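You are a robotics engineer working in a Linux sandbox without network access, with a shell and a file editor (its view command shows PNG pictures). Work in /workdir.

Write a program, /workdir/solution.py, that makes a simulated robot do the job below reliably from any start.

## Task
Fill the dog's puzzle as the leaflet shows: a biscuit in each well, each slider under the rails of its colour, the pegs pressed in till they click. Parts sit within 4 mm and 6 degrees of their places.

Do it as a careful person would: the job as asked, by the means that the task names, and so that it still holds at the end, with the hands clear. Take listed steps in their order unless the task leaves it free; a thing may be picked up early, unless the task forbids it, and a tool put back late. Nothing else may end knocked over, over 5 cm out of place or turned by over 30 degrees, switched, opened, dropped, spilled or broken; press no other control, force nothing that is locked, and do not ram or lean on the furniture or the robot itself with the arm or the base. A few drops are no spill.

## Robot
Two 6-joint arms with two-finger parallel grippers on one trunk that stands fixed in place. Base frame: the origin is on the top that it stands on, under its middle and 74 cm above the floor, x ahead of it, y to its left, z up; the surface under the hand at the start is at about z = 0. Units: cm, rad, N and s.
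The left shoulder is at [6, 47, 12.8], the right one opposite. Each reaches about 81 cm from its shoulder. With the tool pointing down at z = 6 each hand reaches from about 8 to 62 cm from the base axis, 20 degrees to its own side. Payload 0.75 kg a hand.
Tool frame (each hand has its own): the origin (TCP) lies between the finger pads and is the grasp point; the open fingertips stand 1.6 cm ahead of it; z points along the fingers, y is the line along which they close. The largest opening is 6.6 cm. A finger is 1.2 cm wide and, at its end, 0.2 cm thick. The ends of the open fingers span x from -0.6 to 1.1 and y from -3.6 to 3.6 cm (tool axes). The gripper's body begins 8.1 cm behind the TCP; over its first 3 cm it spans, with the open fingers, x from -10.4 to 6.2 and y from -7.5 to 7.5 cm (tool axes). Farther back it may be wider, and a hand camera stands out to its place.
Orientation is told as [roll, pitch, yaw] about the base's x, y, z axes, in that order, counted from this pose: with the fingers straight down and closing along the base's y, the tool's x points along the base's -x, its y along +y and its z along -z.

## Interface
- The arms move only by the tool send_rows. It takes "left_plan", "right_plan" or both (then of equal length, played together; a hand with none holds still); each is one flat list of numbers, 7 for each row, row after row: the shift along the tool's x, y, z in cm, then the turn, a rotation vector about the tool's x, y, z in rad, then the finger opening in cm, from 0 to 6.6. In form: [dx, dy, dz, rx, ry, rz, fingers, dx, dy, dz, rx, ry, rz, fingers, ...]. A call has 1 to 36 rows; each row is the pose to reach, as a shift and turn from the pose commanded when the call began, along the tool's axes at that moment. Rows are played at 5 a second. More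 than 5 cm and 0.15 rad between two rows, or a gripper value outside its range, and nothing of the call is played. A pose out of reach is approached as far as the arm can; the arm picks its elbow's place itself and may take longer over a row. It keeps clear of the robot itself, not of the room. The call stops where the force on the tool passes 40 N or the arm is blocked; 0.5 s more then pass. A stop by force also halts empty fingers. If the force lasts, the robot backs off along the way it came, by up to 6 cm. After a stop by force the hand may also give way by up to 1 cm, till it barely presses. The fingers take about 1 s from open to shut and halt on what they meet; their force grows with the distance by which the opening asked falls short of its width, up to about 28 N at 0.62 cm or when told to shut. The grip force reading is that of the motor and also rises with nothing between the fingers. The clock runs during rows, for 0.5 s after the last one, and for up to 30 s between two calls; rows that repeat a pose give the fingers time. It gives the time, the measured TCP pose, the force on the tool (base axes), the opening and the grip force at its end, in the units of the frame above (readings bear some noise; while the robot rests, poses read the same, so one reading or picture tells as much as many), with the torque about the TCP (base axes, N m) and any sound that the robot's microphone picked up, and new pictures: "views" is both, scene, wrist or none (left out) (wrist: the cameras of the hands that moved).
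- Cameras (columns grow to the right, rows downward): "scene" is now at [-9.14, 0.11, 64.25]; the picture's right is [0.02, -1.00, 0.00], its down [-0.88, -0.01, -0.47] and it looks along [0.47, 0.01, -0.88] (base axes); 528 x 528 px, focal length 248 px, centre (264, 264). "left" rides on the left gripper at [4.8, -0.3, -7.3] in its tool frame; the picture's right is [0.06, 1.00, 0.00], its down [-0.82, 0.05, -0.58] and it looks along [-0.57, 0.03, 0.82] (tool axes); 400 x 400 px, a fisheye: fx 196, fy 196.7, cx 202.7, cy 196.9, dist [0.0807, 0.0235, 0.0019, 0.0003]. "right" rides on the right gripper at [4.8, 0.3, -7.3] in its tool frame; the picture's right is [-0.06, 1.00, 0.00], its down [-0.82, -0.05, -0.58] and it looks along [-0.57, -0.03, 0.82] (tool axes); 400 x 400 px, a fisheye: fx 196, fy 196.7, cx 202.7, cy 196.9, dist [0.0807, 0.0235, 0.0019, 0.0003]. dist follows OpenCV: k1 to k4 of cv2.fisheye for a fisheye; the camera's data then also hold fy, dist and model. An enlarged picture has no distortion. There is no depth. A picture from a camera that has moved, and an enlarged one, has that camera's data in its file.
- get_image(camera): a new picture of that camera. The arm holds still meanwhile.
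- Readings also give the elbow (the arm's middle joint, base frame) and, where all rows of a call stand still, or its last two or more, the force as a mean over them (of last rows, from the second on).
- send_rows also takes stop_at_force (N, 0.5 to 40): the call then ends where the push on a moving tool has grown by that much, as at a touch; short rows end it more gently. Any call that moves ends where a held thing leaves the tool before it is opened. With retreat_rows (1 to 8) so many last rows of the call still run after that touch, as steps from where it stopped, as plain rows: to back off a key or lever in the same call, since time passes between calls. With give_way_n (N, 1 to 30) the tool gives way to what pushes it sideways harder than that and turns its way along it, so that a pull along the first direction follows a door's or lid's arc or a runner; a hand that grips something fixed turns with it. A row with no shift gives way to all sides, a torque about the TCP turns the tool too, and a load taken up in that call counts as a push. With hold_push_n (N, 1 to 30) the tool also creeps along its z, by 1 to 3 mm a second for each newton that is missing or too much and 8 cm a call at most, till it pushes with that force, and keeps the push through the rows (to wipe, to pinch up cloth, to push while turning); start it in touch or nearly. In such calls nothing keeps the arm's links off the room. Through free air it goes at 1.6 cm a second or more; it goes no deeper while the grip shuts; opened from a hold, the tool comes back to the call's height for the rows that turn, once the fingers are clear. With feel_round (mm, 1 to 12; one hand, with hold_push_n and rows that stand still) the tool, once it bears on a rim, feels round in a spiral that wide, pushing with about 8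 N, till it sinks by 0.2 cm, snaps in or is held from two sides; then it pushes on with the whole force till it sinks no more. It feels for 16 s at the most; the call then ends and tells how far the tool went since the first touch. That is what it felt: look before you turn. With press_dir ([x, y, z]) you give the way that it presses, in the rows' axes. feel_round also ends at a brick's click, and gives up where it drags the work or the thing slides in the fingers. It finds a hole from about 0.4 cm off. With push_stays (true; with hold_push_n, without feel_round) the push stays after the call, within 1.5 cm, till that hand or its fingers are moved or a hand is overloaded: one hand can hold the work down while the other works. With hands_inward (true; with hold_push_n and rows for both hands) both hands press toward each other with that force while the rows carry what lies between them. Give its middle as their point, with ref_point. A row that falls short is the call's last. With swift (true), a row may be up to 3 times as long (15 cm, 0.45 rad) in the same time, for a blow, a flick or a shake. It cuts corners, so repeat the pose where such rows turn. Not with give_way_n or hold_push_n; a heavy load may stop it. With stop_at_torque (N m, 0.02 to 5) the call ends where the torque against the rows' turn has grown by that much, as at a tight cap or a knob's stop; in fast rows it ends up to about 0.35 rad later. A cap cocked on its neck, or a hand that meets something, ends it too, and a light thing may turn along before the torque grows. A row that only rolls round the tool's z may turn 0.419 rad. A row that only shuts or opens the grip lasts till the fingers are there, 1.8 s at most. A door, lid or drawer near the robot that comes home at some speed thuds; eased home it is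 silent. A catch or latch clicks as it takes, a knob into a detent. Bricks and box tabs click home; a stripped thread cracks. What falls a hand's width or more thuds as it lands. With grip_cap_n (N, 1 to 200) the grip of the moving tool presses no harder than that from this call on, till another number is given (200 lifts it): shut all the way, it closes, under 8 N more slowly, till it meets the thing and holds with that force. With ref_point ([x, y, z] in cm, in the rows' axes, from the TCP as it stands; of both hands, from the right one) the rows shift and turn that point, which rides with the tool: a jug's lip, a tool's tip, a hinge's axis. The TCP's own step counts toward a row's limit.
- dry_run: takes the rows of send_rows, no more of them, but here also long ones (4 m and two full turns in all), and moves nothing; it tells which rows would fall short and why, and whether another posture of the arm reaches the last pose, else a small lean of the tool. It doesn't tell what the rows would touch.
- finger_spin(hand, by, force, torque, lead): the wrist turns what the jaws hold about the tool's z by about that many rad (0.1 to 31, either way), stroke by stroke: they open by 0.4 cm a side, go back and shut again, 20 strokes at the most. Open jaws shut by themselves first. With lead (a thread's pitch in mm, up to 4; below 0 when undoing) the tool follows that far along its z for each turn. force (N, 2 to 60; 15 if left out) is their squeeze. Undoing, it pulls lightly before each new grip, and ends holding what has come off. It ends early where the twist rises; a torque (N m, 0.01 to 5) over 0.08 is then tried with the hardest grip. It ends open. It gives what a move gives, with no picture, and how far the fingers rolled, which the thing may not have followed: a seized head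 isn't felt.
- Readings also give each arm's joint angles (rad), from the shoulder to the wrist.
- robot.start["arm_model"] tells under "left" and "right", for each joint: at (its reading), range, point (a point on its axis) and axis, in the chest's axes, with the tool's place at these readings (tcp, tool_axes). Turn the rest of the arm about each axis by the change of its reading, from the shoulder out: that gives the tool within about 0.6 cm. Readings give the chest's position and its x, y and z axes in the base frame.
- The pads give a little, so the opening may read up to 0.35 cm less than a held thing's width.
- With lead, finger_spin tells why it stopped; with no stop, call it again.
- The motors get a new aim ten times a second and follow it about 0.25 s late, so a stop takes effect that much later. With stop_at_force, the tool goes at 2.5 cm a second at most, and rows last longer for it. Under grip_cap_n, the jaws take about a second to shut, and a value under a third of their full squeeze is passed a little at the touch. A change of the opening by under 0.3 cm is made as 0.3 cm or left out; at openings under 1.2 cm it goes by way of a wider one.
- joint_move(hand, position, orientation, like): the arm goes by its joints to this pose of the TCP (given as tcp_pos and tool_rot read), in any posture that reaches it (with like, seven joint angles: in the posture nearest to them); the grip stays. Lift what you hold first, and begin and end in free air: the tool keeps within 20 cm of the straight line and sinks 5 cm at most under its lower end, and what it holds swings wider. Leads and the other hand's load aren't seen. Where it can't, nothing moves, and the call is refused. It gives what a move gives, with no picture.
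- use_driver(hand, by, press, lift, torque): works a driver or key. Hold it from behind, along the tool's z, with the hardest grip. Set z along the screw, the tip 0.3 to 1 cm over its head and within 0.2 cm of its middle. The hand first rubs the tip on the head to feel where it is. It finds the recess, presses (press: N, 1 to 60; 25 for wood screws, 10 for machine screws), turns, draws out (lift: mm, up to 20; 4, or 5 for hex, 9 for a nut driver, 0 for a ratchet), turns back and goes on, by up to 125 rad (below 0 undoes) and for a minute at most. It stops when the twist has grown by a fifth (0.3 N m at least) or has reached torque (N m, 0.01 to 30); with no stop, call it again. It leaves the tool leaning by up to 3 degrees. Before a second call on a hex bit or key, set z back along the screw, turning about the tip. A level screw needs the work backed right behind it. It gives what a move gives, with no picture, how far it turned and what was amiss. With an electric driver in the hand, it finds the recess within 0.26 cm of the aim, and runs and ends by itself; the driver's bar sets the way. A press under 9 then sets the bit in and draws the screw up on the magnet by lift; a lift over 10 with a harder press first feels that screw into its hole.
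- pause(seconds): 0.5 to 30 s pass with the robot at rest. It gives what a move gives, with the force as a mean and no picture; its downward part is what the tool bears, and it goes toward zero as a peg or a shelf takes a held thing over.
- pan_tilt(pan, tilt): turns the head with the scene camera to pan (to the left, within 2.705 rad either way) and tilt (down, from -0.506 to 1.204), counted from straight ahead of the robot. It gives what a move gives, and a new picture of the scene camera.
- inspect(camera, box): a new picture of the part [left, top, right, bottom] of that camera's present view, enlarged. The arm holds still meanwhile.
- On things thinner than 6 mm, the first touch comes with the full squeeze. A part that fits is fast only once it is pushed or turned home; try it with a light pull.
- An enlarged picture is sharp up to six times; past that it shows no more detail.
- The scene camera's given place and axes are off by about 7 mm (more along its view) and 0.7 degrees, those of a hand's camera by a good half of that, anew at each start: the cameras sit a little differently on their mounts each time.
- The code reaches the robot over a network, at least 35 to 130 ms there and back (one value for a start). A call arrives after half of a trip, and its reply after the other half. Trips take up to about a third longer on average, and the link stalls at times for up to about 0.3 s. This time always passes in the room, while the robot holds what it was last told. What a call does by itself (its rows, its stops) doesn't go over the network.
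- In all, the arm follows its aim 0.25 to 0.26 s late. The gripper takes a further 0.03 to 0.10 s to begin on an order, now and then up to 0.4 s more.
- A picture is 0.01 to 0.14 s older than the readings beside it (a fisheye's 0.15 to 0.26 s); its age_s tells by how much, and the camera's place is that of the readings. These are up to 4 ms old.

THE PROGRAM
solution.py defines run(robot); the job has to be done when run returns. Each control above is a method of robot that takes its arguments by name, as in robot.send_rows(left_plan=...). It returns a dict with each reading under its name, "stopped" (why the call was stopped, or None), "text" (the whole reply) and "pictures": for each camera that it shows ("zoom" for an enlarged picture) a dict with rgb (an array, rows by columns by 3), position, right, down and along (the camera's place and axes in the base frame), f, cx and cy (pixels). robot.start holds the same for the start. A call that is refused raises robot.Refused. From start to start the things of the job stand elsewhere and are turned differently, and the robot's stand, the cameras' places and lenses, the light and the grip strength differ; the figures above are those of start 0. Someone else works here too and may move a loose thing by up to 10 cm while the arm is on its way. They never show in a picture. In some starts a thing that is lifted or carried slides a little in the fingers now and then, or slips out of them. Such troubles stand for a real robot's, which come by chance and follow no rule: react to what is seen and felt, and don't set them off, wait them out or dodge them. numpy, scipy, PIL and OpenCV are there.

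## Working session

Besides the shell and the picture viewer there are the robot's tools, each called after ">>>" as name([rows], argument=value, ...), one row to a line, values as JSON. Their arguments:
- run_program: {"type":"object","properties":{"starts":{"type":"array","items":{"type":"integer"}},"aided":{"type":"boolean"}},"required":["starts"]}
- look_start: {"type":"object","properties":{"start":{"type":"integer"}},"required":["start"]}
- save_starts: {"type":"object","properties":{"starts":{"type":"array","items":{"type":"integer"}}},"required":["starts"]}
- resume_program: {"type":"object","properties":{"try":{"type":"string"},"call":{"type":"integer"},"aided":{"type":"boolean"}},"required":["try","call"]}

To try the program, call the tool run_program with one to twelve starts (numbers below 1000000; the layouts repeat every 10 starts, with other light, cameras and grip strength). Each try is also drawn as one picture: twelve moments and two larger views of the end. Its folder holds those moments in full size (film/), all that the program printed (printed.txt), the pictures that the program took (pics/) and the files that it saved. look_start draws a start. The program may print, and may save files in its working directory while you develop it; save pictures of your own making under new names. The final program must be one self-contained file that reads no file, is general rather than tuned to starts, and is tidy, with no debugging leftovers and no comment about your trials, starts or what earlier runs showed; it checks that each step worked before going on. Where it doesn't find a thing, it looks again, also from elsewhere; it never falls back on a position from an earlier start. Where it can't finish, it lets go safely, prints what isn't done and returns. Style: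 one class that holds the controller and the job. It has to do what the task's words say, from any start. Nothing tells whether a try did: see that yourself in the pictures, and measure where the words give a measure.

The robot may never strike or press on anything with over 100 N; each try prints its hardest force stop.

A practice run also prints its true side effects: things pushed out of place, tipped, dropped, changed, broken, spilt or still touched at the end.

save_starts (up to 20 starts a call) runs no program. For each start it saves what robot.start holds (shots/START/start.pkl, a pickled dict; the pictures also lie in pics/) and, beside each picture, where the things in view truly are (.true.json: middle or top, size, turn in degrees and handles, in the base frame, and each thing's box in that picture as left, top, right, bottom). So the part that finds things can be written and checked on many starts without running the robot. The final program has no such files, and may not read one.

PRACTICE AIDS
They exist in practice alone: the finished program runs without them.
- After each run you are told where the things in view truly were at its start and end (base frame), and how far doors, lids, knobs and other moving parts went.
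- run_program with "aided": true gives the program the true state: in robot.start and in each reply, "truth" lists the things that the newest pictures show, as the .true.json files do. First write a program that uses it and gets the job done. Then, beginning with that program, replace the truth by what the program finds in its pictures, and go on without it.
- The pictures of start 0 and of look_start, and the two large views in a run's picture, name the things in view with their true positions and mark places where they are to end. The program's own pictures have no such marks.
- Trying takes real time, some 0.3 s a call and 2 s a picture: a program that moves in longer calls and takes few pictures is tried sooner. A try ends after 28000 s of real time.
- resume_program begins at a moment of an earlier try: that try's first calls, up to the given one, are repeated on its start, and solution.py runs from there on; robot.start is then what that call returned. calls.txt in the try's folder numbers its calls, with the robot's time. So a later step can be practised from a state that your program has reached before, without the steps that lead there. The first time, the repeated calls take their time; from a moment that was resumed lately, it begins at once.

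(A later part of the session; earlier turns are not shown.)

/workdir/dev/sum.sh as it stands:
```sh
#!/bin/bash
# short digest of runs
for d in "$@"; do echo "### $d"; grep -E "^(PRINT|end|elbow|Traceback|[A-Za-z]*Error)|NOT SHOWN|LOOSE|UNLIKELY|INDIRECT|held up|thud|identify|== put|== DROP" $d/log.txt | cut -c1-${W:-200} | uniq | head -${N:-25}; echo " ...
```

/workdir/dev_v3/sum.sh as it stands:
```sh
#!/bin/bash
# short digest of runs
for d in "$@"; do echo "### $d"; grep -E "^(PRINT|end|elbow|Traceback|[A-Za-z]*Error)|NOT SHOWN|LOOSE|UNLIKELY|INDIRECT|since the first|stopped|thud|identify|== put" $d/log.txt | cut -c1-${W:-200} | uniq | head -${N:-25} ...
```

```bash
cd /workdir; W=150 N=32 dev/sum.sh runs/020*
```

```text
### runs/020_start0
== DROP biscuit #83 at [-3.98 -3.46  7.07]
PRINT Trouble: the biscuit slipped out of the fingers
PRINT Trouble: no loose biscuit is to be seen
Traceback (most recent call last):
LookupError: no loose biscuit is to be seen
PRINT Trouble: no loose biscuit is to be seen
Traceback (most recent call last):
LookupError: no loose biscuit is to be seen
PRINT Not done: 1 of the biscuits.
PRINT Not done: 4 of the sliders.
PRINT Not done: 4 of the pegs.
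end 140 calls 48 pictures 235.4 s; real 184 cpu 21
snaps 0 wall 61.0
### runs/020_start1
== DROP biscuit #58 at [ -4.24 -30.     4.92]
PRINT Trouble: the biscuit slipped out of the fingers
  LOOSE FIT [-0.17  0.   -0.05] [-0.2 -6.   0.6]
  LOOSE FIT [ 0.05 -0.    0.14] [ 0.1  4.  -0. ]
== DROP biscuit #99 at [ -3.49 -33.21   7.75]
PRINT Trouble: the biscuit slipped out of the fingers
PRINT Trouble: the biscuit isn't where it was
== DROP slider #186 at [ 7.27 16.69  7.62]
PRINT Trouble: the slider slipped out of the fingers
  #234 t=359.8 send_rows {'heard': 'thud'}
== DROP slider #234 at [ 7.54 18.59 11.56]
PRINT Trouble: the slider slipped out of the fingers
== DROP peg #327 at [ 7.64 -2.25  9.62]
PRINT Trouble: the peg slipped out of the fingers
  identify peg 0.94 at [ 8.49 -1.89  1.35] yaw 88.1 lean [57.1 -1.7] TOPPLED [ 1.   -0.03  0.07] | est-true [-0.06  0.22  0.32] z [-0.7, 3.1] tyaw 1 t
== pick peg t=517.0 #337 INDIRECT z-axis [-0.33 -0.19 -0.93] y-axis [-0.12  0.98 -0.16] open 4.60 room 3.29
== put down
== DROP peg #403 at [ 10.51 -11.85   8.35]
PRINT Trouble: the peg slipped out of the fingers
== pick peg t=629.9 #413 INDIRECT z-axis [-0.34 -0.05 -0.94] y-axis [-0.15  0.99  0.  ] open 4.60 room 5.55
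== put down
PRINT The puzzle is filled.
end 526 calls 135 pictures 795.5 s; real 929 cpu 52
snaps 4 wall 62.25
### runs/020_start4
PRINT Trouble: the right camera doesn't show the puzzle
== DROP biscuit #101 at [-3.96 -3.67  6.87]
PRINT Trouble: the biscuit slipped out of the fingers
PRINT Trouble: no loose biscuit is to be seen
Traceback (most recent call last):
LookupError: no loose biscuit is to be seen
PRINT Trouble: no loose biscuit is to be seen
Traceback (most recent call last):
LookupError: no loose biscuit is to be seen
PRINT Not done: 1 of the biscuits.
PRINT Not done: 4 of the sliders.
PRINT Not done: 4 of the pegs.
end 158 calls 54 pictures 241.1 s; real 188 cpu 20
snaps 0 wall 61.0
### runs/020_start8
== DROP biscuit #25 at [3.61 2.8  7.3 ]
PRINT Trouble: the biscuit slipped out of the fingers
PRINT Trouble: the biscuit or the puzzle isn't where it should be
  UNLIKELY biscuit
  LOOSE FIT [-0.15 -0.01 -0.08] [  1.1 -17.2  -3.6]
  UNLIKELY biscuit
PRINT Trouble: the biscuit doesn't sit right
  UNLIKELY biscuit
== DROP biscuit #106 at [4.03 3.4  7.06]
PRINT Trouble: the biscuit slipped out of the fingers
  UNLIKELY biscuit
PRINT Trouble: the fingers didn't get the biscuit
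PRINT Trouble: the biscuit doesn't sit right
  UNLIKELY biscuit
PRINT Trouble: the biscuit or the puzzle isn't where it should be
  UNLIKELY biscuit
PRINT Trouble: the biscuit or the puzzle isn't where it should be
  UNLIKELY biscuit
PRINT Trouble: the biscuit or the puzzle isn't where it should be
  UNLIKELY biscuit
PRINT Trouble: the biscuit or the puzzle isn't where it should be
  UNLIKELY biscuit
PRINT Trouble: the biscuit doesn't sit right
  UNLIKELY biscuit
PRINT Trouble: the biscuit or the puzzle isn't where it should be
  UNLIKELY biscuit
PRINT Trouble: the biscuit or the puzzle isn't where it should be
  UNLIKELY biscuit
PRINT Trouble: the biscuit or the puzzle isn't where it should be
  UNLIKELY biscuit
PRINT Trouble: the biscuit or the puzzle isn't where it should be
  UNLIKELY biscuit
snaps 0 wall 61.5
```

```bash
cd /workdir; ls; ls dev runs; wc -l dev/p*.py; cat dev/build.sh
```

```text
__pycache__
dev
dev_v1
dev_v2
dev_v3
pics
runs
shots
solution.py
start0
dev:
D.pkl
D1.pkl
ba0.py
base0.py
build.sh
bundle.py
colours.pkl
ctx.sh
devrun.py
ed.py
env0.py
kin0.py
load.py
mont.py
p1_geom.py
p2_shapes.py
p3_vision.py
p3_vision_old.py
p4_arm.py
p5_job.py
prep.py
relook.py
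shapes0.py
sum.sh
views.pkl
viz.py
x1.py
x2.py
x3.py
x4.py
xdrop.py
xres.py
xwall.py

runs:
002_start0
003_start0
004_start0
006_start0
007_start14
007_start27
007_start3
007_start9
008_start0
009_start11
009_start12
009_start15
009_start16
009_start18
009_start19
010_start0
012_start9
013_start9
014_start9
015_start9
016_start14
016_start27
016_start3
016_start9
017_start3
018_start3
018_start9
019_start12
019_start15
019_start26
019_start9
020_start0
020_start1
020_start4
020_start8
  196 dev/p1_geom.py
  102 dev/p2_shapes.py
  236 dev/p3_vision.py
  187 dev/p3_vision_old.py
   68 dev/p4_arm.py
  826 dev/p5_job.py
   46 dev/prep.py
 1661 total
#!/bin/bash
cd /workdir
cat dev/p1_geom.py dev/p2_shapes.py dev/p3_vision.py dev/p4_arm.py dev/p5_job.py > solution.py
for f in "$@"; do cat dev/$f.py >> solution.py; done
python -m py_compile solution.py && wc -l solution.py
```

```bash
cd /workdir; cat dev/p5_job.py
```

```text
# ---------------------------------------------------------------- the controller and the job

STIFFNESS = np.array([200.0, 340.0, 280.0, 30.0, 105.0, 25.0])  # N m per rad
FRICTION_LAGS = np.array([[-3, -33, -11, -3, -4, -4], [3, -4, 0, 3, 3, 4]]) / 1000  # turning back, turning on
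FINGERTIPS = (0.35, 0, 1.6)
CLEAR_HEIGHT = 7.2
ELBOW_RADIUS = 4.7
NEAREST_WALL = 54.5  # the left arm's foot reaches this far
ROUNDS = 20
TILTS = np.radians([0, 5, 10, 15, 20, 25, 30, 35, -10, -20, -30])
GRIPS = {  # the height on the part, its place between the fingers, its width, the fingers' play, their force
    "biscuit": dict(height=0.92, pad=(0.32, 0, 1.3), width=1.16, plays=(1.0, 0.45), force=6, firm=True),
    "slider": dict(height=1.9, pad=(0.3, 0, 0.9), width=2.2, plays=(2.0, 1.0), force=200, firm=True),
    "peg": dict(height=4.3, pad=(0.3, 0, 1.0), width=2.7, plays=(1.9, 1.0), force=200, firm=True),
}


class PuzzleFiller:
    """Finds the puzzle and its parts, and puts them together with both arms.

    A step that goes wrong raises RuntimeError; the job then frees the hands, looks anew and tries again.
    """

    def __init__(self, robot):
        self.robot = robot
        self.arms = [
            SimpleNamespace(side=side, sign=sign, chain=chain_of(robot.start, side), opening=6.6, squeeze=200, load=None,
                            lags=FRICTION_LAGS.copy(), flaws=np.zeros(16), doubt=np.eye(16), rest=np.zeros(6),
                            seen_at=np.zeros(3), mount=None, gains=None, calibrated=False)
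            for side, sign in (("left", 1), ("right", -1))]
        self.scene = robot.start["pictures"]["scene"]
        self.scene_camera = camera_pose(self.scene)
        self.board = self.view = None
        self.wall, self.stops = NEAREST_WALL, 0
        self.bays = [SimpleNamespace(x=side * CHANNEL_X, end=end, paint=None, presses=0, clicked=False) for side, end in BAYS]
        self.parts, self.trays, self.sockets, self.misses, self.grasps, self.sounds = [], [], [], [], [], []
        self.note(robot.start)
        for arm in self.arms:
            arm.aim = arm.read

    # ------------------------------------------------------------ moving

    def note(self, reply):
        """Takes over the readings of a reply."""
        self.reply = reply
        self.sounds.append(reply.get("heard") or "")
        for arm in self.arms:
            arm.read = shift(*reply[arm.side + "_tcp_pos"])
            arm.read[:3, :3] = Rotation.from_euler("xyz", reply[arm.side + "_tool_rot"]).as_matrix() @ FINGERS_DOWN[:3, :3]
            arm.joints = reply[arm.side + "_joint angles"]
            angles = np.array(arm.joints)[JOINTS]
            exact = inverse(arm.chain, arm.read, angles)
            arm.angles = angles if exact is None else exact
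            arm.width = reply[arm.side + "_opening"]

    def error(self, arm, angles):
        """How far the tool truly lies from its reading at these angles, as the hand's camera has shown."""
        away = norm(forward(arm.chain, angles)[0][:3, 3] - arm.seen_at)
        return error_terms(arm.chain, angles) @ arm.flaws + arm.rest * np.exp(-(away / 15) ** 2)

    def learn_error(self, arm, tool):
        """Updates the arm's flaws from a true pose of the tool (a Kalman step)."""
        terms, seen = error_terms(arm.chain, arm.angles), gap(tool, arm.read)
        noise = np.diag([0.12] * 3 + [0.008] * 3) ** 2
        gain = arm.doubt @ terms.T @ inv(terms @ arm.doubt @ terms.T + noise)
        arm.flaws = arm.flaws + gain @ (seen - terms @ arm.flaws)
        arm.doubt = arm.doubt - gain @ terms @ arm.doubt + 0.0004 * np.eye(len(arm.flaws))
        arm.rest, arm.seen_at = seen - terms @ arm.flaws, arm.read[:3, 3]

    def tool(self, arm):
        return nudged(arm.read, self.error(arm, arm.angles))

    def angles_for(self, arm, pose, near=None):
        """The joint readings at which the tool truly has this pose, if it is in reach and clear of the wall."""
        angles = np.array([-arm.sign * self.outward(arm, pose[:3, 3]), 0.2, 1.7, 0, 1.2, 0]) if near is None else near
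        for _ in range(2):
            angles = inverse(arm.chain, nudged(pose, -self.error(arm, angles)), angles)
            if angles is None:
                break
        else:
            inside = (angles > arm.chain.limits[:, 0] + 0.05) & (angles < arm.chain.limits[:, 1] - 0.05)
            if inside.all() and angles[2] > 0.35 and elbow_at(arm.chain, angles)[1] + ELBOW_RADIUS < self.wall:
                return angles
        raise RuntimeError(f"the {arm.side} arm can't reach {pose[:3, 3].round(1)}")

    def at_ease(self, arm, pose):
        """Whether the arm takes a pose with a well bent elbow, and with room to spare at the wall and the joints' ends."""
        try:
            angles = self.angles_for(arm, pose)
        except RuntimeError:
            return False
        spare = np.abs(arm.chain.limits - angles[:, None]).min()
        leftmost = max(elbow_at(arm.chain, angles)[1] + ELBOW_RADIUS, apply(pose, HAND_BODY.corners)[:, 1].max())
        return angles[2] > 0.85 and spare > 0.15 and leftmost < self.wall - 1

    def clears_body(self, arm, pose):
        """Whether the hand keeps clear of the robot itself in this pose, even if it strays toward the shoulder."""
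        aim = shift(*0.5 * unit(arm.chain.points[0, :2] - pose[:2, 3])) @ nudged(pose, -self.error(arm, arm.angles))
        return "robot's body" not in self.robot.dry_run(**self.rows(arm, [shift(z=6) @ aim, aim]))["text"]

    def rows(self, arm, poses):
        return {arm.side + "_plan": np.ravel([[*gap(inv(arm.aim) @ pose, np.eye(4)), arm.opening] for pose in poses]).tolist()}

    def command(self, arm, pose):
        """Commands a pose near the present one outright, so that the pose from which rows count is known exactly."""
        arm.aim, turns = pose, Rotation.from_matrix((pose @ FINGERS_DOWN)[:3, :3]).as_euler("xyz")
        self.note(self.robot.joint_move(hand=arm.side, position=pose[:3, 3].tolist(), orientation=turns.tolist(), like=arm.joints))

    def send(self, arm, poses, **options):
        """Plays one call's commanded poses. Notices if the load is gone, and returns what cut the call short."""
        self.note(self.robot.send_rows(**self.rows(arm, poses), grip_cap_n=arm.squeeze, **options))
        hitch = self.reply["stopped"] or next((text for key, text in self.reply.items() if "out of reach" in key), None)
        arm.aim = poses[-1]
        if hitch or options:
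            self.command(arm, forward(arm.chain, arm.angles + arm.lags.mean(0) * lag_scale(arm.chain, arm.angles))[0])
        if arm.load and arm.width < 0.5 * min(arm.load.grip.width, 2):
            part, arm.load = arm.load, None
            self.parts = [other for other in self.parts if other is not part]
            raise RuntimeError(f"the {part.kind} slipped out of the fingers")
        return hitch

    def play(self, arm, aims, hold=1):
        """Sends the arm through these commanded poses."""
        path = []
        for start, end in zip([arm.aim, *aims], aims):
            path += between(start, end, 4.0, 0.14)
        path += [path[-1]] * hold
        for first in range(0, len(path), 36):
            hitch = self.send(arm, path[first:first + 36])
            if hitch:
                self.stops += "force" in hitch or "blocked" in hitch
                raise RuntimeError(f"the {arm.side} arm was held up: {hitch}")

    def lag(self, arm):
        aimed = inverse(arm.chain, arm.aim, arm.angles)
        return np.zeros(6) if aimed is None else (aimed - arm.angles) / lag_scale(arm.chain, arm.angles)

    def drive(self, arm, path, touching=False):
        """Follows a path of joint angles, leading each joint by what its friction takes in that direction."""
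        aims, angles, lag, way = [], arm.angles, np.clip(self.lag(arm), *arm.lags), np.zeros(6)
        for ahead in path:
            way = np.where(np.abs(ahead - angles) > 0.0007, np.sign(ahead - angles), way)
            lag = np.where(way == 0, lag, np.where(way > 0, arm.lags[1], arm.lags[0]))
            aims.append(forward(arm.chain, ahead + lag * lag_scale(arm.chain, ahead))[0])
            angles = ahead
        self.play(arm, aims)
        if not touching:
            lag = self.lag(arm)
            for row, moved in enumerate((way < 0, way > 0)):
                arm.lags[row, moved] += 0.6 * np.clip(lag - arm.lags[row], -0.02, 0.02)[moved]
            arm.lags = np.sort(np.clip(arm.lags, FRICTION_LAGS - 0.022, FRICTION_LAGS + 0.022), axis=0)

    def move(self, arm, *goals, stride=2.5, touching=False):
        """Takes the tool along straight lines through these true poses."""
        path, angles = [], arm.angles
        for start, end in zip([self.tool(arm), *goals], goals):
            for pose in between(start, end, stride, 0.12):
                angles = self.angles_for(arm, pose, angles)
                path.append(angles)
        self.drive(arm, path, touching)

    def settle(self, arm, goal, tolerance):
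        """Trims the pose till the fingertips, or what they hold, are this near the goal sideways."""
        point = arm.load.pose[:3, 3] if arm.load else FINGERTIPS
        for attempt in range(7):
            tool = self.tool(arm)
            miss = gap(goal @ shift(*point), tool @ shift(*point))
            if attempt == 6 or (norm(miss[:2]) < tolerance and abs(miss[2]) < 0.2 and norm(miss[3:]) < 0.02):
                return miss
            jacobian = forward(arm.chain, arm.angles)[1]
            jacobian[:3] += np.cross(jacobian[3:].T, tool[:3, :3] @ point).T
            weights = 1 / np.array([0.02, 0.02, 0.08, 0.008, 0.008, 0.005])
            reluctance = np.diag(1 / np.array([0.006, 0.003, 0.006, 0.015, 0.015, 0.03]))
            if norm(miss[:3]) > 0.4:
                reluctance /= 10
            rows, wanted = np.r_[jacobian * weights[:, None], reluctance], np.r_[miss * weights, np.zeros(6)]
            self.drive(arm, [arm.angles + np.linalg.lstsq(rows, wanted, rcond=None)[0]])

    def press(self, arm, force):
        """Pushes straight down with about this force."""
        torques = forward(arm.chain, arm.angles)[1][2] * -force / 100
        ease = arm.lags.mean(0) * [1, 0, 1, 1, 1, 1]
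        self.play(arm, between(arm.aim, forward(arm.chain, arm.angles + ease + torques / STIFFNESS)[0], 0.4, 0.1), hold=2)

    def lowest(self, arm, tool):
        """The height of the lowest point of the hand and its load, with the tool in this pose."""
        heights = [apply(tool, FINGERTIPS)[2], foot_of([HAND_BODY], tool)]
        return min(heights + [foot_of(arm.load.shape, tool @ arm.load.pose)] if arm.load else heights)

    def raised(self, arm, tool):
        return shift(z=max(0.0, CLEAR_HEIGHT - self.lowest(arm, tool))) @ tool

    def travel(self, arm, goal):
        """Rises over everything on the table, swings across by the joints, and goes down to the goal."""
        start = self.angles_for(arm, self.raised(arm, self.tool(arm)), arm.angles)
        end = self.angles_for(arm, self.raised(arm, goal))
        swing = np.linspace(start, end, 2 + int(np.abs((end - start) * [1.6, 1.6, 1.6, 1, 1, 1]).max() / 0.1))
        poses = [nudged(forward(arm.chain, angles)[0], self.error(arm, angles)) for angles in swing]
        self.move(arm, *(self.raised(arm, pose) for pose in poses), goal, stride=3.5)

    def grip(self, arm, opening, squeeze=None):
        arm.opening, arm.squeeze = opening, squeeze or arm.squeeze
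        self.play(arm, [arm.aim], hold=2)

    def outward(self, arm, place):
        """The direction from the shoulder to a place: the yaw in which the hand is at ease there."""
        return azimuth(place[:2] - arm.chain.points[0, :2])

    def easy_tilts(self, arm, place, yaw, height=9):
        """The leans with which the hand is at ease at this height over a place, the handiest first."""
        return [tilt for tilt in TILTS if self.at_ease(arm, hand_pose((*place[:2], height), yaw, tilt))] or [0.6]

    def over(self, arm, place, height, swivel=0.0):
        """An easy pose of the tool at this height over a place."""
        yaw = self.outward(arm, place) + swivel
        return hand_pose((*place[:2], height), yaw, self.easy_tilts(arm, place, yaw, height)[0])

    def park(self, arm):
        """Takes the arm out of the scene camera's view, to a commanded pose that is known exactly."""
        home = hand_pose((30, 40 * arm.sign, 24), -0.28 * arm.sign)
        if norm(gap(arm.aim, home)) < 1e-6:
            return
        self.travel(arm, nudged(home, self.error(arm, self.angles_for(arm, home))))
        self.command(arm, home)

    # ------------------------------------------------------------ what is known of the table

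    def on_board(self, place):
        return (np.abs(apply(inv(self.board.pose), (*place[:2], 0))[:2]) < HALF_BOARD).all()

    def level_at(self, place):
        """The height of the top at a place: the puzzle, a tray or the table."""
        if self.on_board(place):
            return CHANNEL_FLOOR
        spot = tuple(map(float, place[:2]))
        return TRAY_TOP if any(cv2.pointPolygonTest(tray, spot, False) > 0 for tray in self.trays) else 0.0

    def room_for(self, item, but):
        """How far a thing would be from all that stands on the table, but for one part."""
        others = [other for other in self.parts + self.sockets
                  if other is not but and norm(other.pose[:3, 3] - item.pose[:3, 3]) < 20]
        return min(room_between(item, other) for other in [self.bare_board(), *others])

    def bare_board(self):
        return thing([body for body in self.board.shape if body.paint != BLACK], self.board.pose)

    def seat(self, bay, y, z, sign=1):
        """The pose of a part in a bay, this far from the middle and at this height, for the hand of this sign."""
        return self.board.pose @ flat(bay.x, bay.end * y, z, -sign * np.pi / 2)

    def misfit(self, part, bay):
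        """How far a part lies from its place in a bay: along the channel, across it, upward, and in yaw."""
        pose = inv(self.seat(bay, *PLACES[part.kind])) @ part.pose
        return np.r_[pose[:3, 3], 0.0 if part.kind == "peg" else wrap(yaw_of(pose), np.pi)]

    def is_home(self, part, bay):
        misfit = self.misfit(part, bay)
        square = abs(misfit[3]) < 0.08 and part.pose[2, 2] > 0.98
        return norm(misfit[:2]) < 0.33 and misfit[2] < 0.5 and square and (bay.clicked or part.kind != "peg")

    def in_channel(self, pose, bay):
        x, y, z = (inv(self.board.pose) @ pose)[:3, 3]
        return abs(x - bay.x) < 0.4 and y * bay.end > 0 and z < CHANNEL_FLOOR + 0.4 and pose[2, 2] > 0.996

    def misses_at(self, place):
        """How often the hand went to take a part at this place in vain."""
        return sum(norm((place - miss)[:2]) < 2.5 for miss in self.misses)

    def open_bays(self, kind):
        return [bay for bay in self.bays if not any(part.bay is bay and part.kind == kind for part in self.parts)]
< truncated lines 273-533 >
...nyhow)

    def locate(self, arm, part):
        """Measures from above how a loose part lies; if not as thought, every way that it can rest is tried."""
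        arm.opening, place = 6.6, centre_of(part)
        again = self.misses_at(place) % 3
        self.misses.append(place)
        self.travel(arm, self.over(arm, place, 10 + 2 * again, (0, 0.5, -0.5)[again]))
        self.look(arm, part)
        if part.share < (0.6 if self.in_channel(part.pose, self.bay_for(part)) else 0.75):
            picture, camera = self.view.picture, self.view.camera
            like = self.likeness(picture, camera, part.paint)
            pixel = project(picture, apply(inv(camera), place))
            spots = sorted(peaks(like, 31, 0.2), key=lambda spot: norm(spot - pixel))[:1]
            guesses = [best_match(picture, camera, like, spot, part.shape, attitudes, level)[1]
                       for spot in [pixel.round().astype(int), *spots] if norm(spot - pixel) < 45
                       for attitudes in ATTITUDES[part.kind] for level in (0.4, 2.0, 3.2)]
            self.measure(part, ([part.pose, *guesses], (0.6, 0.6, 0.6, 0.2, 0.2, 0.2)))
        if part.share < 0.5:
            raise RuntimeError(f"the {part.kind} isn't where it was seen")

    # ------------------------------------------------------------ handling parts

    def heading(self, arm):
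        """The yaw in which this hand works along the puzzle's channels."""
        return yaw_of(self.board.pose) - arm.sign * np.pi / 2

    def plan_grasp(self, arm, part, bay):
        """The handiest grip that keeps clear of the part's neighbours; its hold is the tool's pose in the part's frame.

        A direct grip is one with which the part can go straight to its bay.
        """
        grip = SimpleNamespace(**GRIPS[part.kind])
        farthest = self.seat(bay, ENTRY_Y if part.kind == "slider" else PLACES[part.kind][0], 0)[:3, 3]
        tilts = self.easy_tilts(arm, farthest, self.heading(arm))
        easy = self.outward(arm, part.pose[:3, 3])
        headings = easy + np.array([0, 0.8, -0.8, 1.57]) if part.kind == "peg" else azimuth(part.pose[:3, 0]) + np.array([0, np.pi])
        ways = [(tilt, 0, not is_toppled(part), 2 * abs(tilt - tilts[0])) for tilt in tilts]
        if not (part.kind == "slider" and self.in_channel(part.pose, bay)):
            ways += [(tilt, skew, False, 1.5 + abs(tilt) + 2 * abs(skew)) for tilt in (0, -0.35, 0.35) for skew in (0, 0.3, -0.3, 0.6, -0.6)]
        if is_toppled(part) and part.kind != "biscuit":
            headings, ways = [azimuth(part.pose[:3, 2])], [(tilt, 0, False, 2 * abs(tilt + 0.35)) for tilt in (-0.35, -0.25, -0.45)]
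            if part.kind == "slider":
                grip.height, grip.width = 0.3, 5.96 if abs(part.pose[2, 0]) < abs(part.pose[2, 1]) else 4.58
        point = apply(part.pose, (0, 0, grip.height))
        if self.on_board(point):
            point[2] = max(point[2], WELL_FLOOR + 1.15)
        options = []
        for yaw, (tilt, skew, direct, bother), roll, play in product(headings, ways, (0, 0.17, -0.17, 0.35, -0.35), grip.plays):
            tool = hand_pose(point, yaw + skew, tilt) @ turn(x=roll) @ shift(*-np.array(grip.pad))
            bother += 0.3 * abs(wrap(yaw - easy)) + 7 * abs(roll) + 0.2 * (play < grip.plays[0])
            bother += 0.4 * sum(norm(gap(tool, tried) * [1, 1, 1, 7, 7, 7]) < 0.8 for tried in self.grasps)
            options.append((bother, tool, min(grip.width + play + 3 * abs(skew), 6.6), direct))
        least = np.inf
        for bother, tool, opening, direct in sorted(options, key=lambda option: option[0]):
            if bother < least and self.at_ease(arm, tool) and self.at_ease(arm, shift(z=6) @ tool):
                cost = bother + 8 * max(0.0, 0.25 - self.room_for(thing(finger_shape(opening) + [HAND_BODY], tool), part))
                if cost < least and self.clears_body(arm, tool):
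                    least, grip.hold, grip.opening, grip.direct = cost, inv(part.pose) @ tool, opening, direct
        if least == np.inf:
            raise RuntimeError(f"the {arm.side} arm can't take the {part.kind} as it lies")
        return grip

    def pick(self, arm, part, grip):
        """Brings the fingers round a part, correcting by the camera, and shuts them."""
        arm.opening = grip.opening
        self.grasps.append(part.pose @ grip.hold)
        self.travel(arm, shift(z=2) @ part.pose @ grip.hold)
        self.look(arm, part)
        if part.share < 0.35:
            raise RuntimeError(f"the {part.kind} isn't where it was")
        grasp = part.pose @ grip.hold
        self.settle(arm, shift(z=1.7) @ grasp, 0.18)
        self.move(arm, grasp, stride=0.8)
        self.settle(arm, grasp, 0.15)
        self.take(arm, part, grip)

    def take(self, arm, part, grip):
        """Shuts the fingers on a part between them, which squares and centres it."""
        self.grip(arm, 0.0, grip.force)
        if not -0.5 < arm.width - grip.width < 0.3:
            raise RuntimeError(f"the fingers didn't get the {part.kind}")
        pose = inv(self.tool(arm)) @ part.pose
        spin = azimuth(pose[1, :2]) - np.pi / 2
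        pose = pose @ turn(z=spin if part.kind == "peg" else np.pi * round(spin / np.pi))
        across = pose[:3, np.abs(pose[1, :3]).argmax()]
        point = apply(pose, (0, 0, grip.height))
        squared = shift(point[0], 0, point[2]) @ turn(*np.cross(across * np.sign(across[1]), (0, 1, 0))) @ shift(*-point)
        arm.load, part.grip = part, grip
        part.pose = part.taken = squared @ pose

    def lift(self, arm):
        """Lifts the load off its support; if the puzzle comes along, it is set back and let go."""
        start, caught = self.tool(arm), self.on_board(self.load_pose(arm)[:3, 3])
        self.move(arm, shift(z=1.6) @ start, stride=0.5, touching=True)
        if caught and self.tool(arm)[2, 3] < start[2, 3] + 0.95:
            self.move(arm, start, stride=0.5, touching=True)
            self.let_go(arm)
            raise RuntimeError("a part is caught in the puzzle")

    def load_pose(self, arm):
        return self.tool(arm) @ arm.load.pose

    def holding(self, arm, bay, y, z):
        """The tool's pose that has its load in a bay, this far from the middle and at this height."""
        return self.seat(bay, y, z, arm.sign) @ inv(arm.load.pose)

    def release(self, arm):
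        part = arm.load
        part.pose, arm.load = self.load_pose(arm), None
        self.grip(arm, min(part.grip.width + part.grip.plays[1], 6.6))

    def let_go(self, arm):
        """Opens the fingers a little and draws them back."""
        self.release(arm)
        self.move(arm, self.tool(arm) @ shift(z=-4.5), stride=0.8)

    def put_down(self, arm):
        """Sets the load on a free spot of the table, upright or so nearly that it falls upright."""
        part = arm.load
        tool = self.raised(arm, self.tool(arm))
        self.travel(arm, self.over(arm, tool[:3, 3], tool[2, 3] + 3))
        self.look(arm)
        up = part.pose[:3, 2]
        lean = np.clip(np.arctan2(-up[0], -up[2]), -0.4, 1.2 if part.kind == "peg" else 0.85)
        attitude = hand_pose((0, 0, 0), -0.3 * arm.sign, lean)
        if abs(up[1]) > 0.7:
            attitude = turn(y=-0.75) @ hand_pose((0, 0, 0), -arm.sign * np.pi / 2)
        attitude = shift(z=-foot_of(part.shape, attitude @ part.pose)) @ attitude
        goals = [shift(x, y * arm.sign) @ attitude for x in (8, 4, 0) for y in (22, 17, 27) if not self.level_at((x + 5, y * arm.sign))]
        goal = max(goals, key=lambda goal: min(3.0 if self.at_ease(arm, shift(z=8) @ goal) and self.clears_body(arm, goal) else -9,
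                                               self.room_for(thing(part.shape, goal @ part.pose), part),
                                               self.room_for(thing([HAND_BODY], goal), part)))
        self.travel(arm, shift(z=2) @ goal)
        self.look(arm)
        self.settle(arm, shift(z=1) @ goal, 0.5)
        self.move(arm, shift(z=-0.2) @ goal, stride=0.4, touching=True)
        self.let_go(arm)

    def line_up(self, arm, bay, y, z):
        """Carries the load to this height over its place, and corrects till the camera shows it there."""
        self.travel(arm, self.raised(arm, self.holding(arm, bay, y, z)))
        for _ in range(5):
            self.check(arm, arm.load)
            goal = self.holding(arm, bay, y, z)
            miss = gap(goal @ arm.load.pose, self.load_pose(arm))
            near = norm(miss[:2]) < 0.25 and abs(miss[2]) < 0.4 and norm(miss[3:]) < 0.06
            if not near:
                self.move(arm, goal, stride=0.8)
            self.settle(arm, goal, 0.08 if near else 0.15)
            if near:
                return

    def insert(self, arm, bay, y, rim):
        """Lowers the load into the opening in a rim of this height, feeling round if it bears on that rim."""
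        for _ in range(3):
            self.line_up(arm, bay, y, rim + 0.6)
            self.move(arm, self.holding(arm, bay, y, rim - 0.55), stride=0.3, touching=True)
            if self.load_pose(arm)[2, 3] > rim - 0.35:
                self.press(arm, 6)
            if self.load_pose(arm)[2, 3] > rim - 0.35:
                self.send(arm, [arm.aim] * 3, hold_push_n=8, feel_round=4, press_dir=(-arm.aim[2, :3]).tolist())
            if self.load_pose(arm)[2, 3] < rim - 0.35:
                return
            self.lift(arm)
        raise RuntimeError(f"the {arm.load.kind} doesn't go in")

    # ------------------------------------------------------------ the job

    def place_biscuit(self, arm, bay):
        self.lift(arm)
        self.line_up(arm, bay, WELL_Y, RAIL_TOP + 0.3)
        self.move(arm, self.holding(arm, bay, WELL_Y, WELL_FLOOR + 0.55), stride=0.6)

    def place_slider(self, arm, bay):
        """Lays the slider into the channel, unless it lies there already, and slides it under the rails to the stop."""
        def distance():
            return bay.end * (inv(self.board.pose) @ self.load_pose(arm))[1, 3]

        part = arm.load
        if not self.in_channel(self.load_pose(arm), bay):
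            self.lift(arm)
            self.insert(arm, bay, ENTRY_Y, RIDGE_TOP)
        self.press(arm, 0)
        self.release(arm)  # so that it comes to lie flat
        self.check(arm, part)
        if not self.in_channel(part.pose, bay):
            raise RuntimeError("the slider doesn't lie in its channel")
        self.take(arm, part, SimpleNamespace(**{**GRIPS["slider"], "force": 10, "firm": False}))
        steady = self.tool(arm)
        for y in (8.5, 6.0, WELL_Y - 0.4):
            start, before = arm.read[:3, 3], distance()
            if y < before - 0.5 or y < WELL_Y:
                place = self.seat(bay, y, CHANNEL_FLOOR - 0.12)[:3, 3]
                self.move(arm, shift(*(place - (steady @ part.pose)[:3, 3])) @ steady, stride=0.5, touching=True)
                if y > WELL_Y and not (self.look(arm) and norm(arm.read[:3, 3] - start) < before - distance() + 0.5):
                    raise RuntimeError("the slider jams")

    def place_peg(self, arm, bay):
        """Sets the peg into its hole, unless it stands there already, and presses ever harder till it clicks."""
        self.sounds = []
        offset = (inv(self.seat(bay, HOLE_Y, CHANNEL_FLOOR)) @ self.load_pose(arm))[:3, 3]
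        if not (norm(offset[:2]) < 0.5 and offset[2] < -0.4):
            self.lift(arm)
            self.insert(arm, bay, HOLE_Y, CHANNEL_FLOOR)
        for force in (8, 14, 19, 24, 28, 32, 35):
            self.press(arm, force)
            if bay.clicked or any("snap" in sound or "click" in sound for sound in self.sounds):
                bay.clicked = True
                break
        else:
            bay.presses += 1
            bay.clicked = bay.presses > 1  # a peg that twice stands the full force is home
        self.press(arm, 0)

    def advance(self, kind):
        """Brings the nearest loose part of this kind to its place with the arm on its side, or to where that is easier."""
        if not self.loose(kind):
            self.search(kind)
        part = min(self.loose(kind), key=lambda part: norm(centre_of(part) - self.board.pose[:3, 3]))
        arm = self.arms[0 if centre_of(part)[1] > 0 else 1]
        self.ready(arm)
        for _ in range(3):
            self.locate(arm, part)
            bay = self.bay_for(part)
            if self.is_home(part, bay):
                part.bay, part.sure = bay, True
                return
            grip = self.plan_grasp(arm, part, bay)
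            self.pick(arm, part, grip)
            self.misses.pop()
            if grip.direct:
                return self.place(arm, part, bay)
            self.lift(arm)
            self.put_down(arm)
        raise RuntimeError(f"the {kind} can't be taken the right way round")

    def place(self, arm, part, bay):
        """Puts the load into its bay, draws the hand back and checks how it sits."""
        {"biscuit": self.place_biscuit, "slider": self.place_slider, "peg": self.place_peg}[part.kind](arm, bay)
        self.let_go(arm)
        if part.kind == "biscuit":
            part.pose = self.seat(bay, *PLACES[part.kind])
        self.check(arm, part)
        if not self.is_home(part, bay):
            raise RuntimeError(f"the {part.kind} doesn't sit right")
        part.bay = bay

    def free_hands(self):
        """Lets go of any load: where it is if it rests there, else on a free spot of the table."""
        for arm in self.arms:
            if arm.load and self.lowest(arm, self.tool(arm)) > RIDGE_TOP:
                self.put_down(arm)
            elif arm.load:
                self.let_go(arm)
            elif arm.opening == 0:
                self.grip(arm, min(arm.width + 0.5, 6.6))

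    def work(self):
        """Looks the table over, and does the first of the leaflet's steps that isn't done. Tells if there was one."""
        self.free_hands()
        self.survey()
        for kind in PLACES:
            if self.open_bays(kind):
                while self.open_bays(kind):
                    self.advance(kind)
                return True
        return False

    def run(self):
        troubles = (RuntimeError, LookupError, ValueError, cv2.error, self.robot.Refused)
        searches = 0
        for _ in range(ROUNDS):
            try:
                if not self.work():
                    print("The puzzle is filled.")
                    return
            except troubles as trouble:
                print("Trouble:", trouble)
                searches += isinstance(trouble, LookupError)
                if searches == 2 or self.stops == 4:
                    break
        for kind in PLACES:
            print(f"Not done: {len(self.open_bays(kind))} of the {kind}s.")
        try:
            self.free_hands()
            for arm in self.arms:
                self.park(arm)
        except troubles as trouble:
            print("The hands aren't clear:", trouble)


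def run(robot):
    PuzzleFiller(robot).run()
```

```bash
cd /workdir; sed -n 268,540p dev/p5_job.py
```

```text
        """How often the hand went to take a part at this place in vain."""
        return sum(norm((place - miss)[:2]) < 2.5 for miss in self.misses)

    def open_bays(self, kind):
        return [bay for bay in self.bays if not any(part.bay is bay and part.kind == kind for part in self.parts)]

    def bay_for(self, part):
        """The open bay in which a part lies already, else the first one that takes it."""
        bays = [bay for bay in self.open_bays(part.kind) if part.kind != "slider" or part.paint == bay.paint]
        return next((bay for bay in bays if norm(self.misfit(part, bay)[:2]) < 2), bays[0])

    # ------------------------------------------------------------ searching pictures

    def overview(self, ahead):
        """A band across the table, this far ahead, pieced together from three enlarged scene pictures."""
        rows, columns = self.scene["rgb"].shape[:2]
        side = columns // 3
        middle = project(self.scene, apply(inv(self.scene_camera), (ahead, 0, 0)))[1]
        top = int(np.clip(middle - side / 2, 0, rows - side))
        tiles = [self.robot.inspect(camera="scene", box=[k * side, top, (k + 1) * side, top + side])["pictures"]["zoom"]
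                 for k in range(3)]
        picture = dict(tiles[0], rgb=np.hstack([tile["rgb"] for tile in tiles]))
        return develop(picture, table_gains(picture))

    def rail_paints(self, picture, pose):
        """The paint of each bay's rails, with the puzzle in this pose."""
        paints = []
        for bay in self.bays:
            rails = [[(bay.x + x, bay.end * y, RAIL_TOP) for x in (-2.5, 2.5) for y in np.linspace(1.5, 5.5, 9)]]
            pixels = project(picture, apply(inv(self.scene_camera) @ pose, rails))
            paints.append(max(COLOURS, key=lambda paint: sample(picture["maps"][paint], pixels).sum()))
        return paints

    def find_board(self, picture):
        """Finds the puzzle and its rails' colours, if it can; its known size also corrects the camera's pose."""
        camera, like = self.scene_camera, picture["maps"][[WOOD, *COLOURS]].sum(0)
        guesses = [best_match(picture, camera, like, pixel, SLAB, yaws(turn(z=-np.pi / 2), np.pi, 60), 0)[1]
                   for pixel in peaks(like, 181, 0.2)[:2]]
        fits = []
        for pose in guesses + ([self.board.pose] if self.board else []):
            paints = self.rail_paints(picture, pose)
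            seated = [thing(part.shape, inv(camera) @ pose @ inv(self.board.pose) @ part.pose) for part in self.parts if part.bay]
            found = fit(picture, camera, [0] * 6 if self.board else [0.7, 0.7, 1, 0.012, 0.012, 0.012],
                        [thing(board_shape(paints), pose)], [(2, 2, 0, 0, 0, 0.1)], seated, (12, 8, 4, 2.5))
            if len(set(paints)) == len(paints) and found.share[0] > 0.5:
                fits.append((found, paints))
        if fits:
            found, paints = max(fits, key=lambda pair: pair[0].share[0])
            self.scene_camera, self.board = found.camera, thing(board_shape(paints), found.poses[0])
            for bay, paint in zip(self.bays, paints):
                bay.paint = paint
        return bool(fits)

    def find_wall(self, picture):
        """How far, at the least, the table reaches to the left, where a wall runs along it."""
        xs, ys = np.meshgrid(np.arange(22, 32), np.arange(NEAREST_WALL, 70, 0.25))
        pixels = project(picture, apply(inv(self.scene_camera), np.stack([xs, ys + 1.5, 0 * xs], -1)))
        table = sample(picture["maps"][[TABLE, BAKE, WOOD]].sum(0), pixels) * in_frame(picture, pixels)
        return ys[np.argmin(table.mean(1) > 0.4), 0]

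    def likeness(self, picture, camera, paint):
        """The map of a paint, with the rails and the seated parts that bear it greyed out."""
        like = picture["maps"][paint].copy()
        for item in [self.board, *(part for part in self.parts if part.bay)]:
            for body in (body for body in item.shape if body.paint == paint):
                pixels = project(picture, apply(inv(camera) @ item.pose, body.corners))
                cv2.fillConvexPoly(like, cv2.convexHull(np.int32(pixels * 16)), 0.3, shift=4)
        return like

    def on_table(self, picture, camera, place):
        """Whether a place lies within reach on the table, and not on the leaflet or the floor behind it."""
        if self.level_at(place) > 0:
            return True
        side = int(12 * picture["f"] / camera[2, 3])
        pixel = tuple(map(float, project(picture, apply(inv(camera), place))))
        shares = [cv2.getRectSubPix(layer, (side, side), pixel).mean() for layer in picture["maps"]]
        bare = shares[TABLE] + shares[BAKE] + shares[TRAY] + shares[WOOD]
        return -6 < place[0] < 52 and abs(place[1]) < 52 and bare > 0.35 and shares[WHITE] < 0.35

    def find_parts(self, picture, camera, paint):
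        """Adds the likeliest parts of one paint in a picture, as many as aren't known yet."""
        kind, shape, like = KINDS[paint], SHAPES[paint], self.likeness(picture, camera, paint)
        missing = (1 if kind == "slider" else len(self.bays)) - sum(part.paint == paint for part in self.parts)
        width = int((2.7 if kind == "slider" else 1.65) * picture["f"] / camera[2, 3]) | 1
        matches = []
        for pixel in peaks(like, width, 0.2)[:120 if missing else 0]:
            if (camera[:3, :3] @ rays_of(picture, pixel))[2] > -0.45:
                continue
            place = ground_point(picture, camera, pixel, 2.0)
            if self.on_table(picture, camera, place):
                score, pose = best_match(picture, camera, like, pixel, shape, sum(ATTITUDES[kind], []), self.level_at(place))
                matches.append((score * 0.8 ** self.misses_at(place), pose))
        for score, pose in sorted(matches, key=lambda match: -match[0]):
            part = thing(shape, pose, kind=kind, paint=paint, bay=None, sure=False, score=score)
            alike = [other for other in self.parts if other.paint == paint]
            if missing and score > 0.3 and all(norm((centre_of(part) - centre_of(other))[:2]) > 1.9 for other in alike):
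                part.pose = fit(picture, camera, [0] * 6, [part], [(0.4, 0.4, 0, 0, 0, 0.15)], reaches=(4, 2.5)).poses[0]
                self.parts.append(part)
                missing -= 1

    def shows(self, picture, camera, part):
        """Whether a seated part shows in its place: by its outline or, a biscuit deep in its well, by its colour."""
        if part.kind == "biscuit":
            pixel = tuple(map(float, project(picture, apply(inv(camera), centre_of(part) + (0, 0, 0.6)))))
            part.sure = cv2.getRectSubPix(picture["maps"][BAKE], (21, 21), pixel).mean() > 0.06
            return part.sure
        blinds = self.blinds(camera, [other for other in self.parts if other.bay and other is not part])
        found = fit(picture, camera, [0] * 6, [part], [(0.3, 0.3, 0, 0, 0, 0.03)], blinds, (6, 3, 2.5))
        return found.share[0] > 0.4 and norm(gap(found.poses[0], part.pose)) < 0.35

    def survey(self):
        """Parks the arms, finds the puzzle and the loose parts anew, and checks the seated parts."""
        for arm in self.arms:
            self.park(arm)
        for ahead in (23, 33, 13):
            picture = self.overview(ahead)
            if self.find_board(picture):
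                break
        else:
            raise RuntimeError("the puzzle isn't to be seen")
        camera, self.wall = self.scene_camera, self.find_wall(picture)
        self.trays = [np.float32([ground_point(picture, camera, pixel, TRAY_TOP)[:2] for pixel in patch[:, 0]])
                      for patch in patches(picture["maps"][TRAY], 12000)]
        seated = [part for part in self.parts if part.bay]
        for part in seated:
            part.pose = self.seat(part.bay, *PLACES[part.kind])
        self.parts = [part for part in seated if part.sure or self.shows(picture, camera, part)]
        for paint in KINDS:
            self.find_parts(picture, camera, paint)
        self.sockets = self.sockets or [thing(SOCKET, part.pose) for part in self.parts if part.kind == "peg"]

    def search(self, kind):
        """Looks for a missing part with the hands' cameras, from several places over the table."""
        self.misses = []
        for arm in self.arms:
            self.ready(arm)
            for x, y in ((12, 12), (14, 30), (32, 32), (34, 8)):
                self.travel(arm, self.over(arm, np.array([x, y * arm.sign]), 17))
                self.look(arm)
                for paint in (paint for paint in KINDS if KINDS[paint] == kind):
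                    self.find_parts(self.view.picture, self.view.camera, paint)
                if self.loose(kind):
                    return
        raise LookupError(f"no loose {kind} is to be seen")

    def loose(self, kind):
        return [part for part in self.parts if part.kind == kind and not part.bay]

    # ------------------------------------------------------------ measuring with the hands' cameras

    def photo(self, arm):
        return self.robot.get_image(camera=arm.side)["pictures"][arm.side]

    def find_mount(self, arm):
        """Measures where the camera sits on the hand, from the outline of the open fingers."""
        self.grip(arm, 6.6)
        for x, y in ((30, 40), (8, 22), (36, 14)):
            self.travel(arm, self.over(arm, np.array([x, y * arm.sign]), 20))
            picture = self.photo(arm)
            arm.gains = table_gains(picture)
            tool = inv(camera_pose(picture)) @ arm.read
            found = fit(develop(picture, arm.gains), np.eye(4), [0] * 6, [thing(finger_shape(6.6), tool)],
                        [[0.4] * 3 + [0.007] * 3], [thing(palm_shape(6.6), tool)], (20, 12, 6, 3, 3))
            if found.share[0] > 0.6:
                return inv(found.poses[0])
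        raise RuntimeError(f"the {arm.side} camera doesn't show the fingers")

    def ready(self, arm):
        """Parks the other arm; learns this one's camera and flaws from two views of the puzzle, if they are unknown."""
        for other in self.arms:
            if other is not arm:
                self.park(other)
        if not arm.calibrated:
            arm.mount = self.find_mount(arm)
            arm.flaws, arm.doubt, arm.rest = np.zeros(16), np.eye(16), np.zeros(6)
            for y, z, tilt in ((14, 16, 0.1), (6, 10, 0.3)):
                place = apply(self.board.pose, (0, y * arm.sign, z))
                self.travel(arm, hand_pose(place, self.heading(arm), tilt))
                if not self.look(arm):
                    raise RuntimeError(f"the {arm.side} camera doesn't show the puzzle")
            arm.calibrated = True

    def look(self, arm, target=None):
        """Measures the tool's true pose from the things in view, then the poses of its load and of the target.

        Returns whether the puzzle shows where it should.
        """
        picture = develop(self.photo(arm), arm.gains)
        to_tool, camera = inv(arm.mount), self.tool(arm) @ arm.mount
        parts = [part for part in self.parts if part is not arm.load and part is not target
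                 and norm(part.pose[:3, 3] - camera[:3, 3]) < 26]
        riders = [thing(finger_shape(arm.width - 0.1) + palm_shape(arm.width - 0.1), to_tool)]
        if arm.load:
            self.view = SimpleNamespace(picture=picture, camera=arm.mount, blinds=riders + self.blinds(camera, parts))
            if arm.load.grip.firm:
                self.measure_load(arm.load)
            riders.append(thing(arm.load.shape, to_tool @ arm.load.pose))
        terms = error_terms(arm.chain, arm.angles)
        slack = np.sqrt(np.diag(terms @ arm.doubt @ terms.T)) + ([0.2] * 3 + [0.008] * 3)
        if slack[3:].max() > 0.03:
            camera = aim(picture, camera, [self.board, *parts], riders, 0.15)
        screens = riders + ([thing(target.shape, inv(camera) @ target.pose)] if target else [])
        slacks = [(0.05, 0.05, 0.02, 0, 0, 0.005)] + [(0.15, 0.15, 0.05, 0, 0, 0.02)] * len(parts)
        found = fit(picture, camera, slack, [self.board, *parts], slacks, screens, (12, 6, 3, 2.5))
        self.last_look = picture, found, [self.board, *parts], riders
        agreed = found.share @ found.expected > 0.45 * found.expected.sum() > 10
        if agreed:
            self.learn_error(arm, found.camera @ to_tool)
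            for item, pose, share in zip([self.board, *parts], found.poses, found.share):
                item.pose = pose if share > 0.4 else item.pose
        camera = self.tool(arm) @ arm.mount
        self.view = SimpleNamespace(picture=picture, camera=camera, blinds=riders + self.blinds(camera, parts))
        if target:
            self.measure_target(target)
        return agreed and found.share[0] > 0.45

    def check(self, arm, part):
        """Measures a part, held or not, against the puzzle."""
        if not self.look(arm, None if part is arm.load else part) or part.share < 0.4:
            raise RuntimeError(f"the {part.kind} or the puzzle isn't where it should be")

    def blinds(self, camera, parts):
        """What may hide a part, posed in the camera's axes."""
        return [thing(item.shape, inv(camera) @ item.pose) for item in (self.bare_board(), *parts)]

    def measure(self, part, likely, unlikely=None):
        """Fits a part to the last view, and keeps the fit if it is any good. Tells whether the unlikely case holds.

        A case is a list of guesses and their slack; the unlikely one counts only if it fits clearly better.
        """
        def best_fit(guesses, slack):
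            fits = [fit(view.picture, view.camera, [0] * 6, [thing(part.shape, guess)], [slack], view.blinds, (12, 6, 3, 2.5))
                    for guess in guesses]
            return max(fits, key=lambda found: found.expected[0] * (found.share[0] - 0.35))

        view = self.view
        best = first = best_fit(*likely)
        if unlikely and first.share[0] < 0.85:
            best = max(first, best_fit(*unlikely), key=lambda found: found.share[0] + 0.12 * (found is first))
        part.share = best.share[0]
        if part.share > 0.35:
            part.pose = best.poses[0]
        return best is not first

    def measure_load(self, part):
        """Measures how a part sits in the fingers, where it may have slid and turned about the grip."""
        about_grip = np.eye(6)
        about_grip[:3, 3:] = np.cross(part.taken[:3, 2] * part.grip.height, np.eye(3)).T
        if self.measure(part, ([part.taken], about_grip * (0.3, 0.02, 0.3, 0.02, 0.03, 0.1)),
                        ([part.taken], about_grip * (0.4, 0.03, 0.4, 0.08, 0.2, 0.15))):
            part.taken = part.pose

    def measure_target(self, part):
        """Measures a part that lies free. Near its bay, the few ways in which it can lie in that are the likely ones."""
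        bay = self.bay_for(part)
        along, across, above, _ = self.misfit(part, bay)
        seat, anyhow = self.seat(bay, *PLACES[part.kind]), ([part.pose], (0.6, 0.6, 0.3, 0.04, 0.04, 0.15))
        if is_toppled(part) or abs(across) > 1.5 or not -1.5 < -along * bay.end < (10 if part.kind == "slider" else 1.5):
            self.measure(part, anyhow)
        elif part.kind == "slider":
            lane = block_diag(seat[:3, :3], np.eye(3)) * (0.6, 0.06, 0, 0, 0, 0.012)
            self.measure(part, ([seat @ shift(x=along)], lane), anyhow)
        elif part.kind == "peg":
            self.measure(part, ([seat, seat @ shift(z=1)], (0.05, 0.05, 0.6, 0.03, 0.03, 0)), anyhow)
        else:
            self.measure(part, ([seat, seat @ shift(along, across)], (0.4, 0.4, 0, 0, 0, 0.15)), anyhow)

    def locate(self, arm, part):
        """Measures from above how a loose part lies; if not as thought, every way that it can rest is tried."""
        arm.opening, place = 6.6, centre_of(part)
        again = self.misses_at(place) % 3
        self.misses.append(place)
        self.travel(arm, self.over(arm, place, 10 + 2 * again, (0, 0.5, -0.5)[again]))
```

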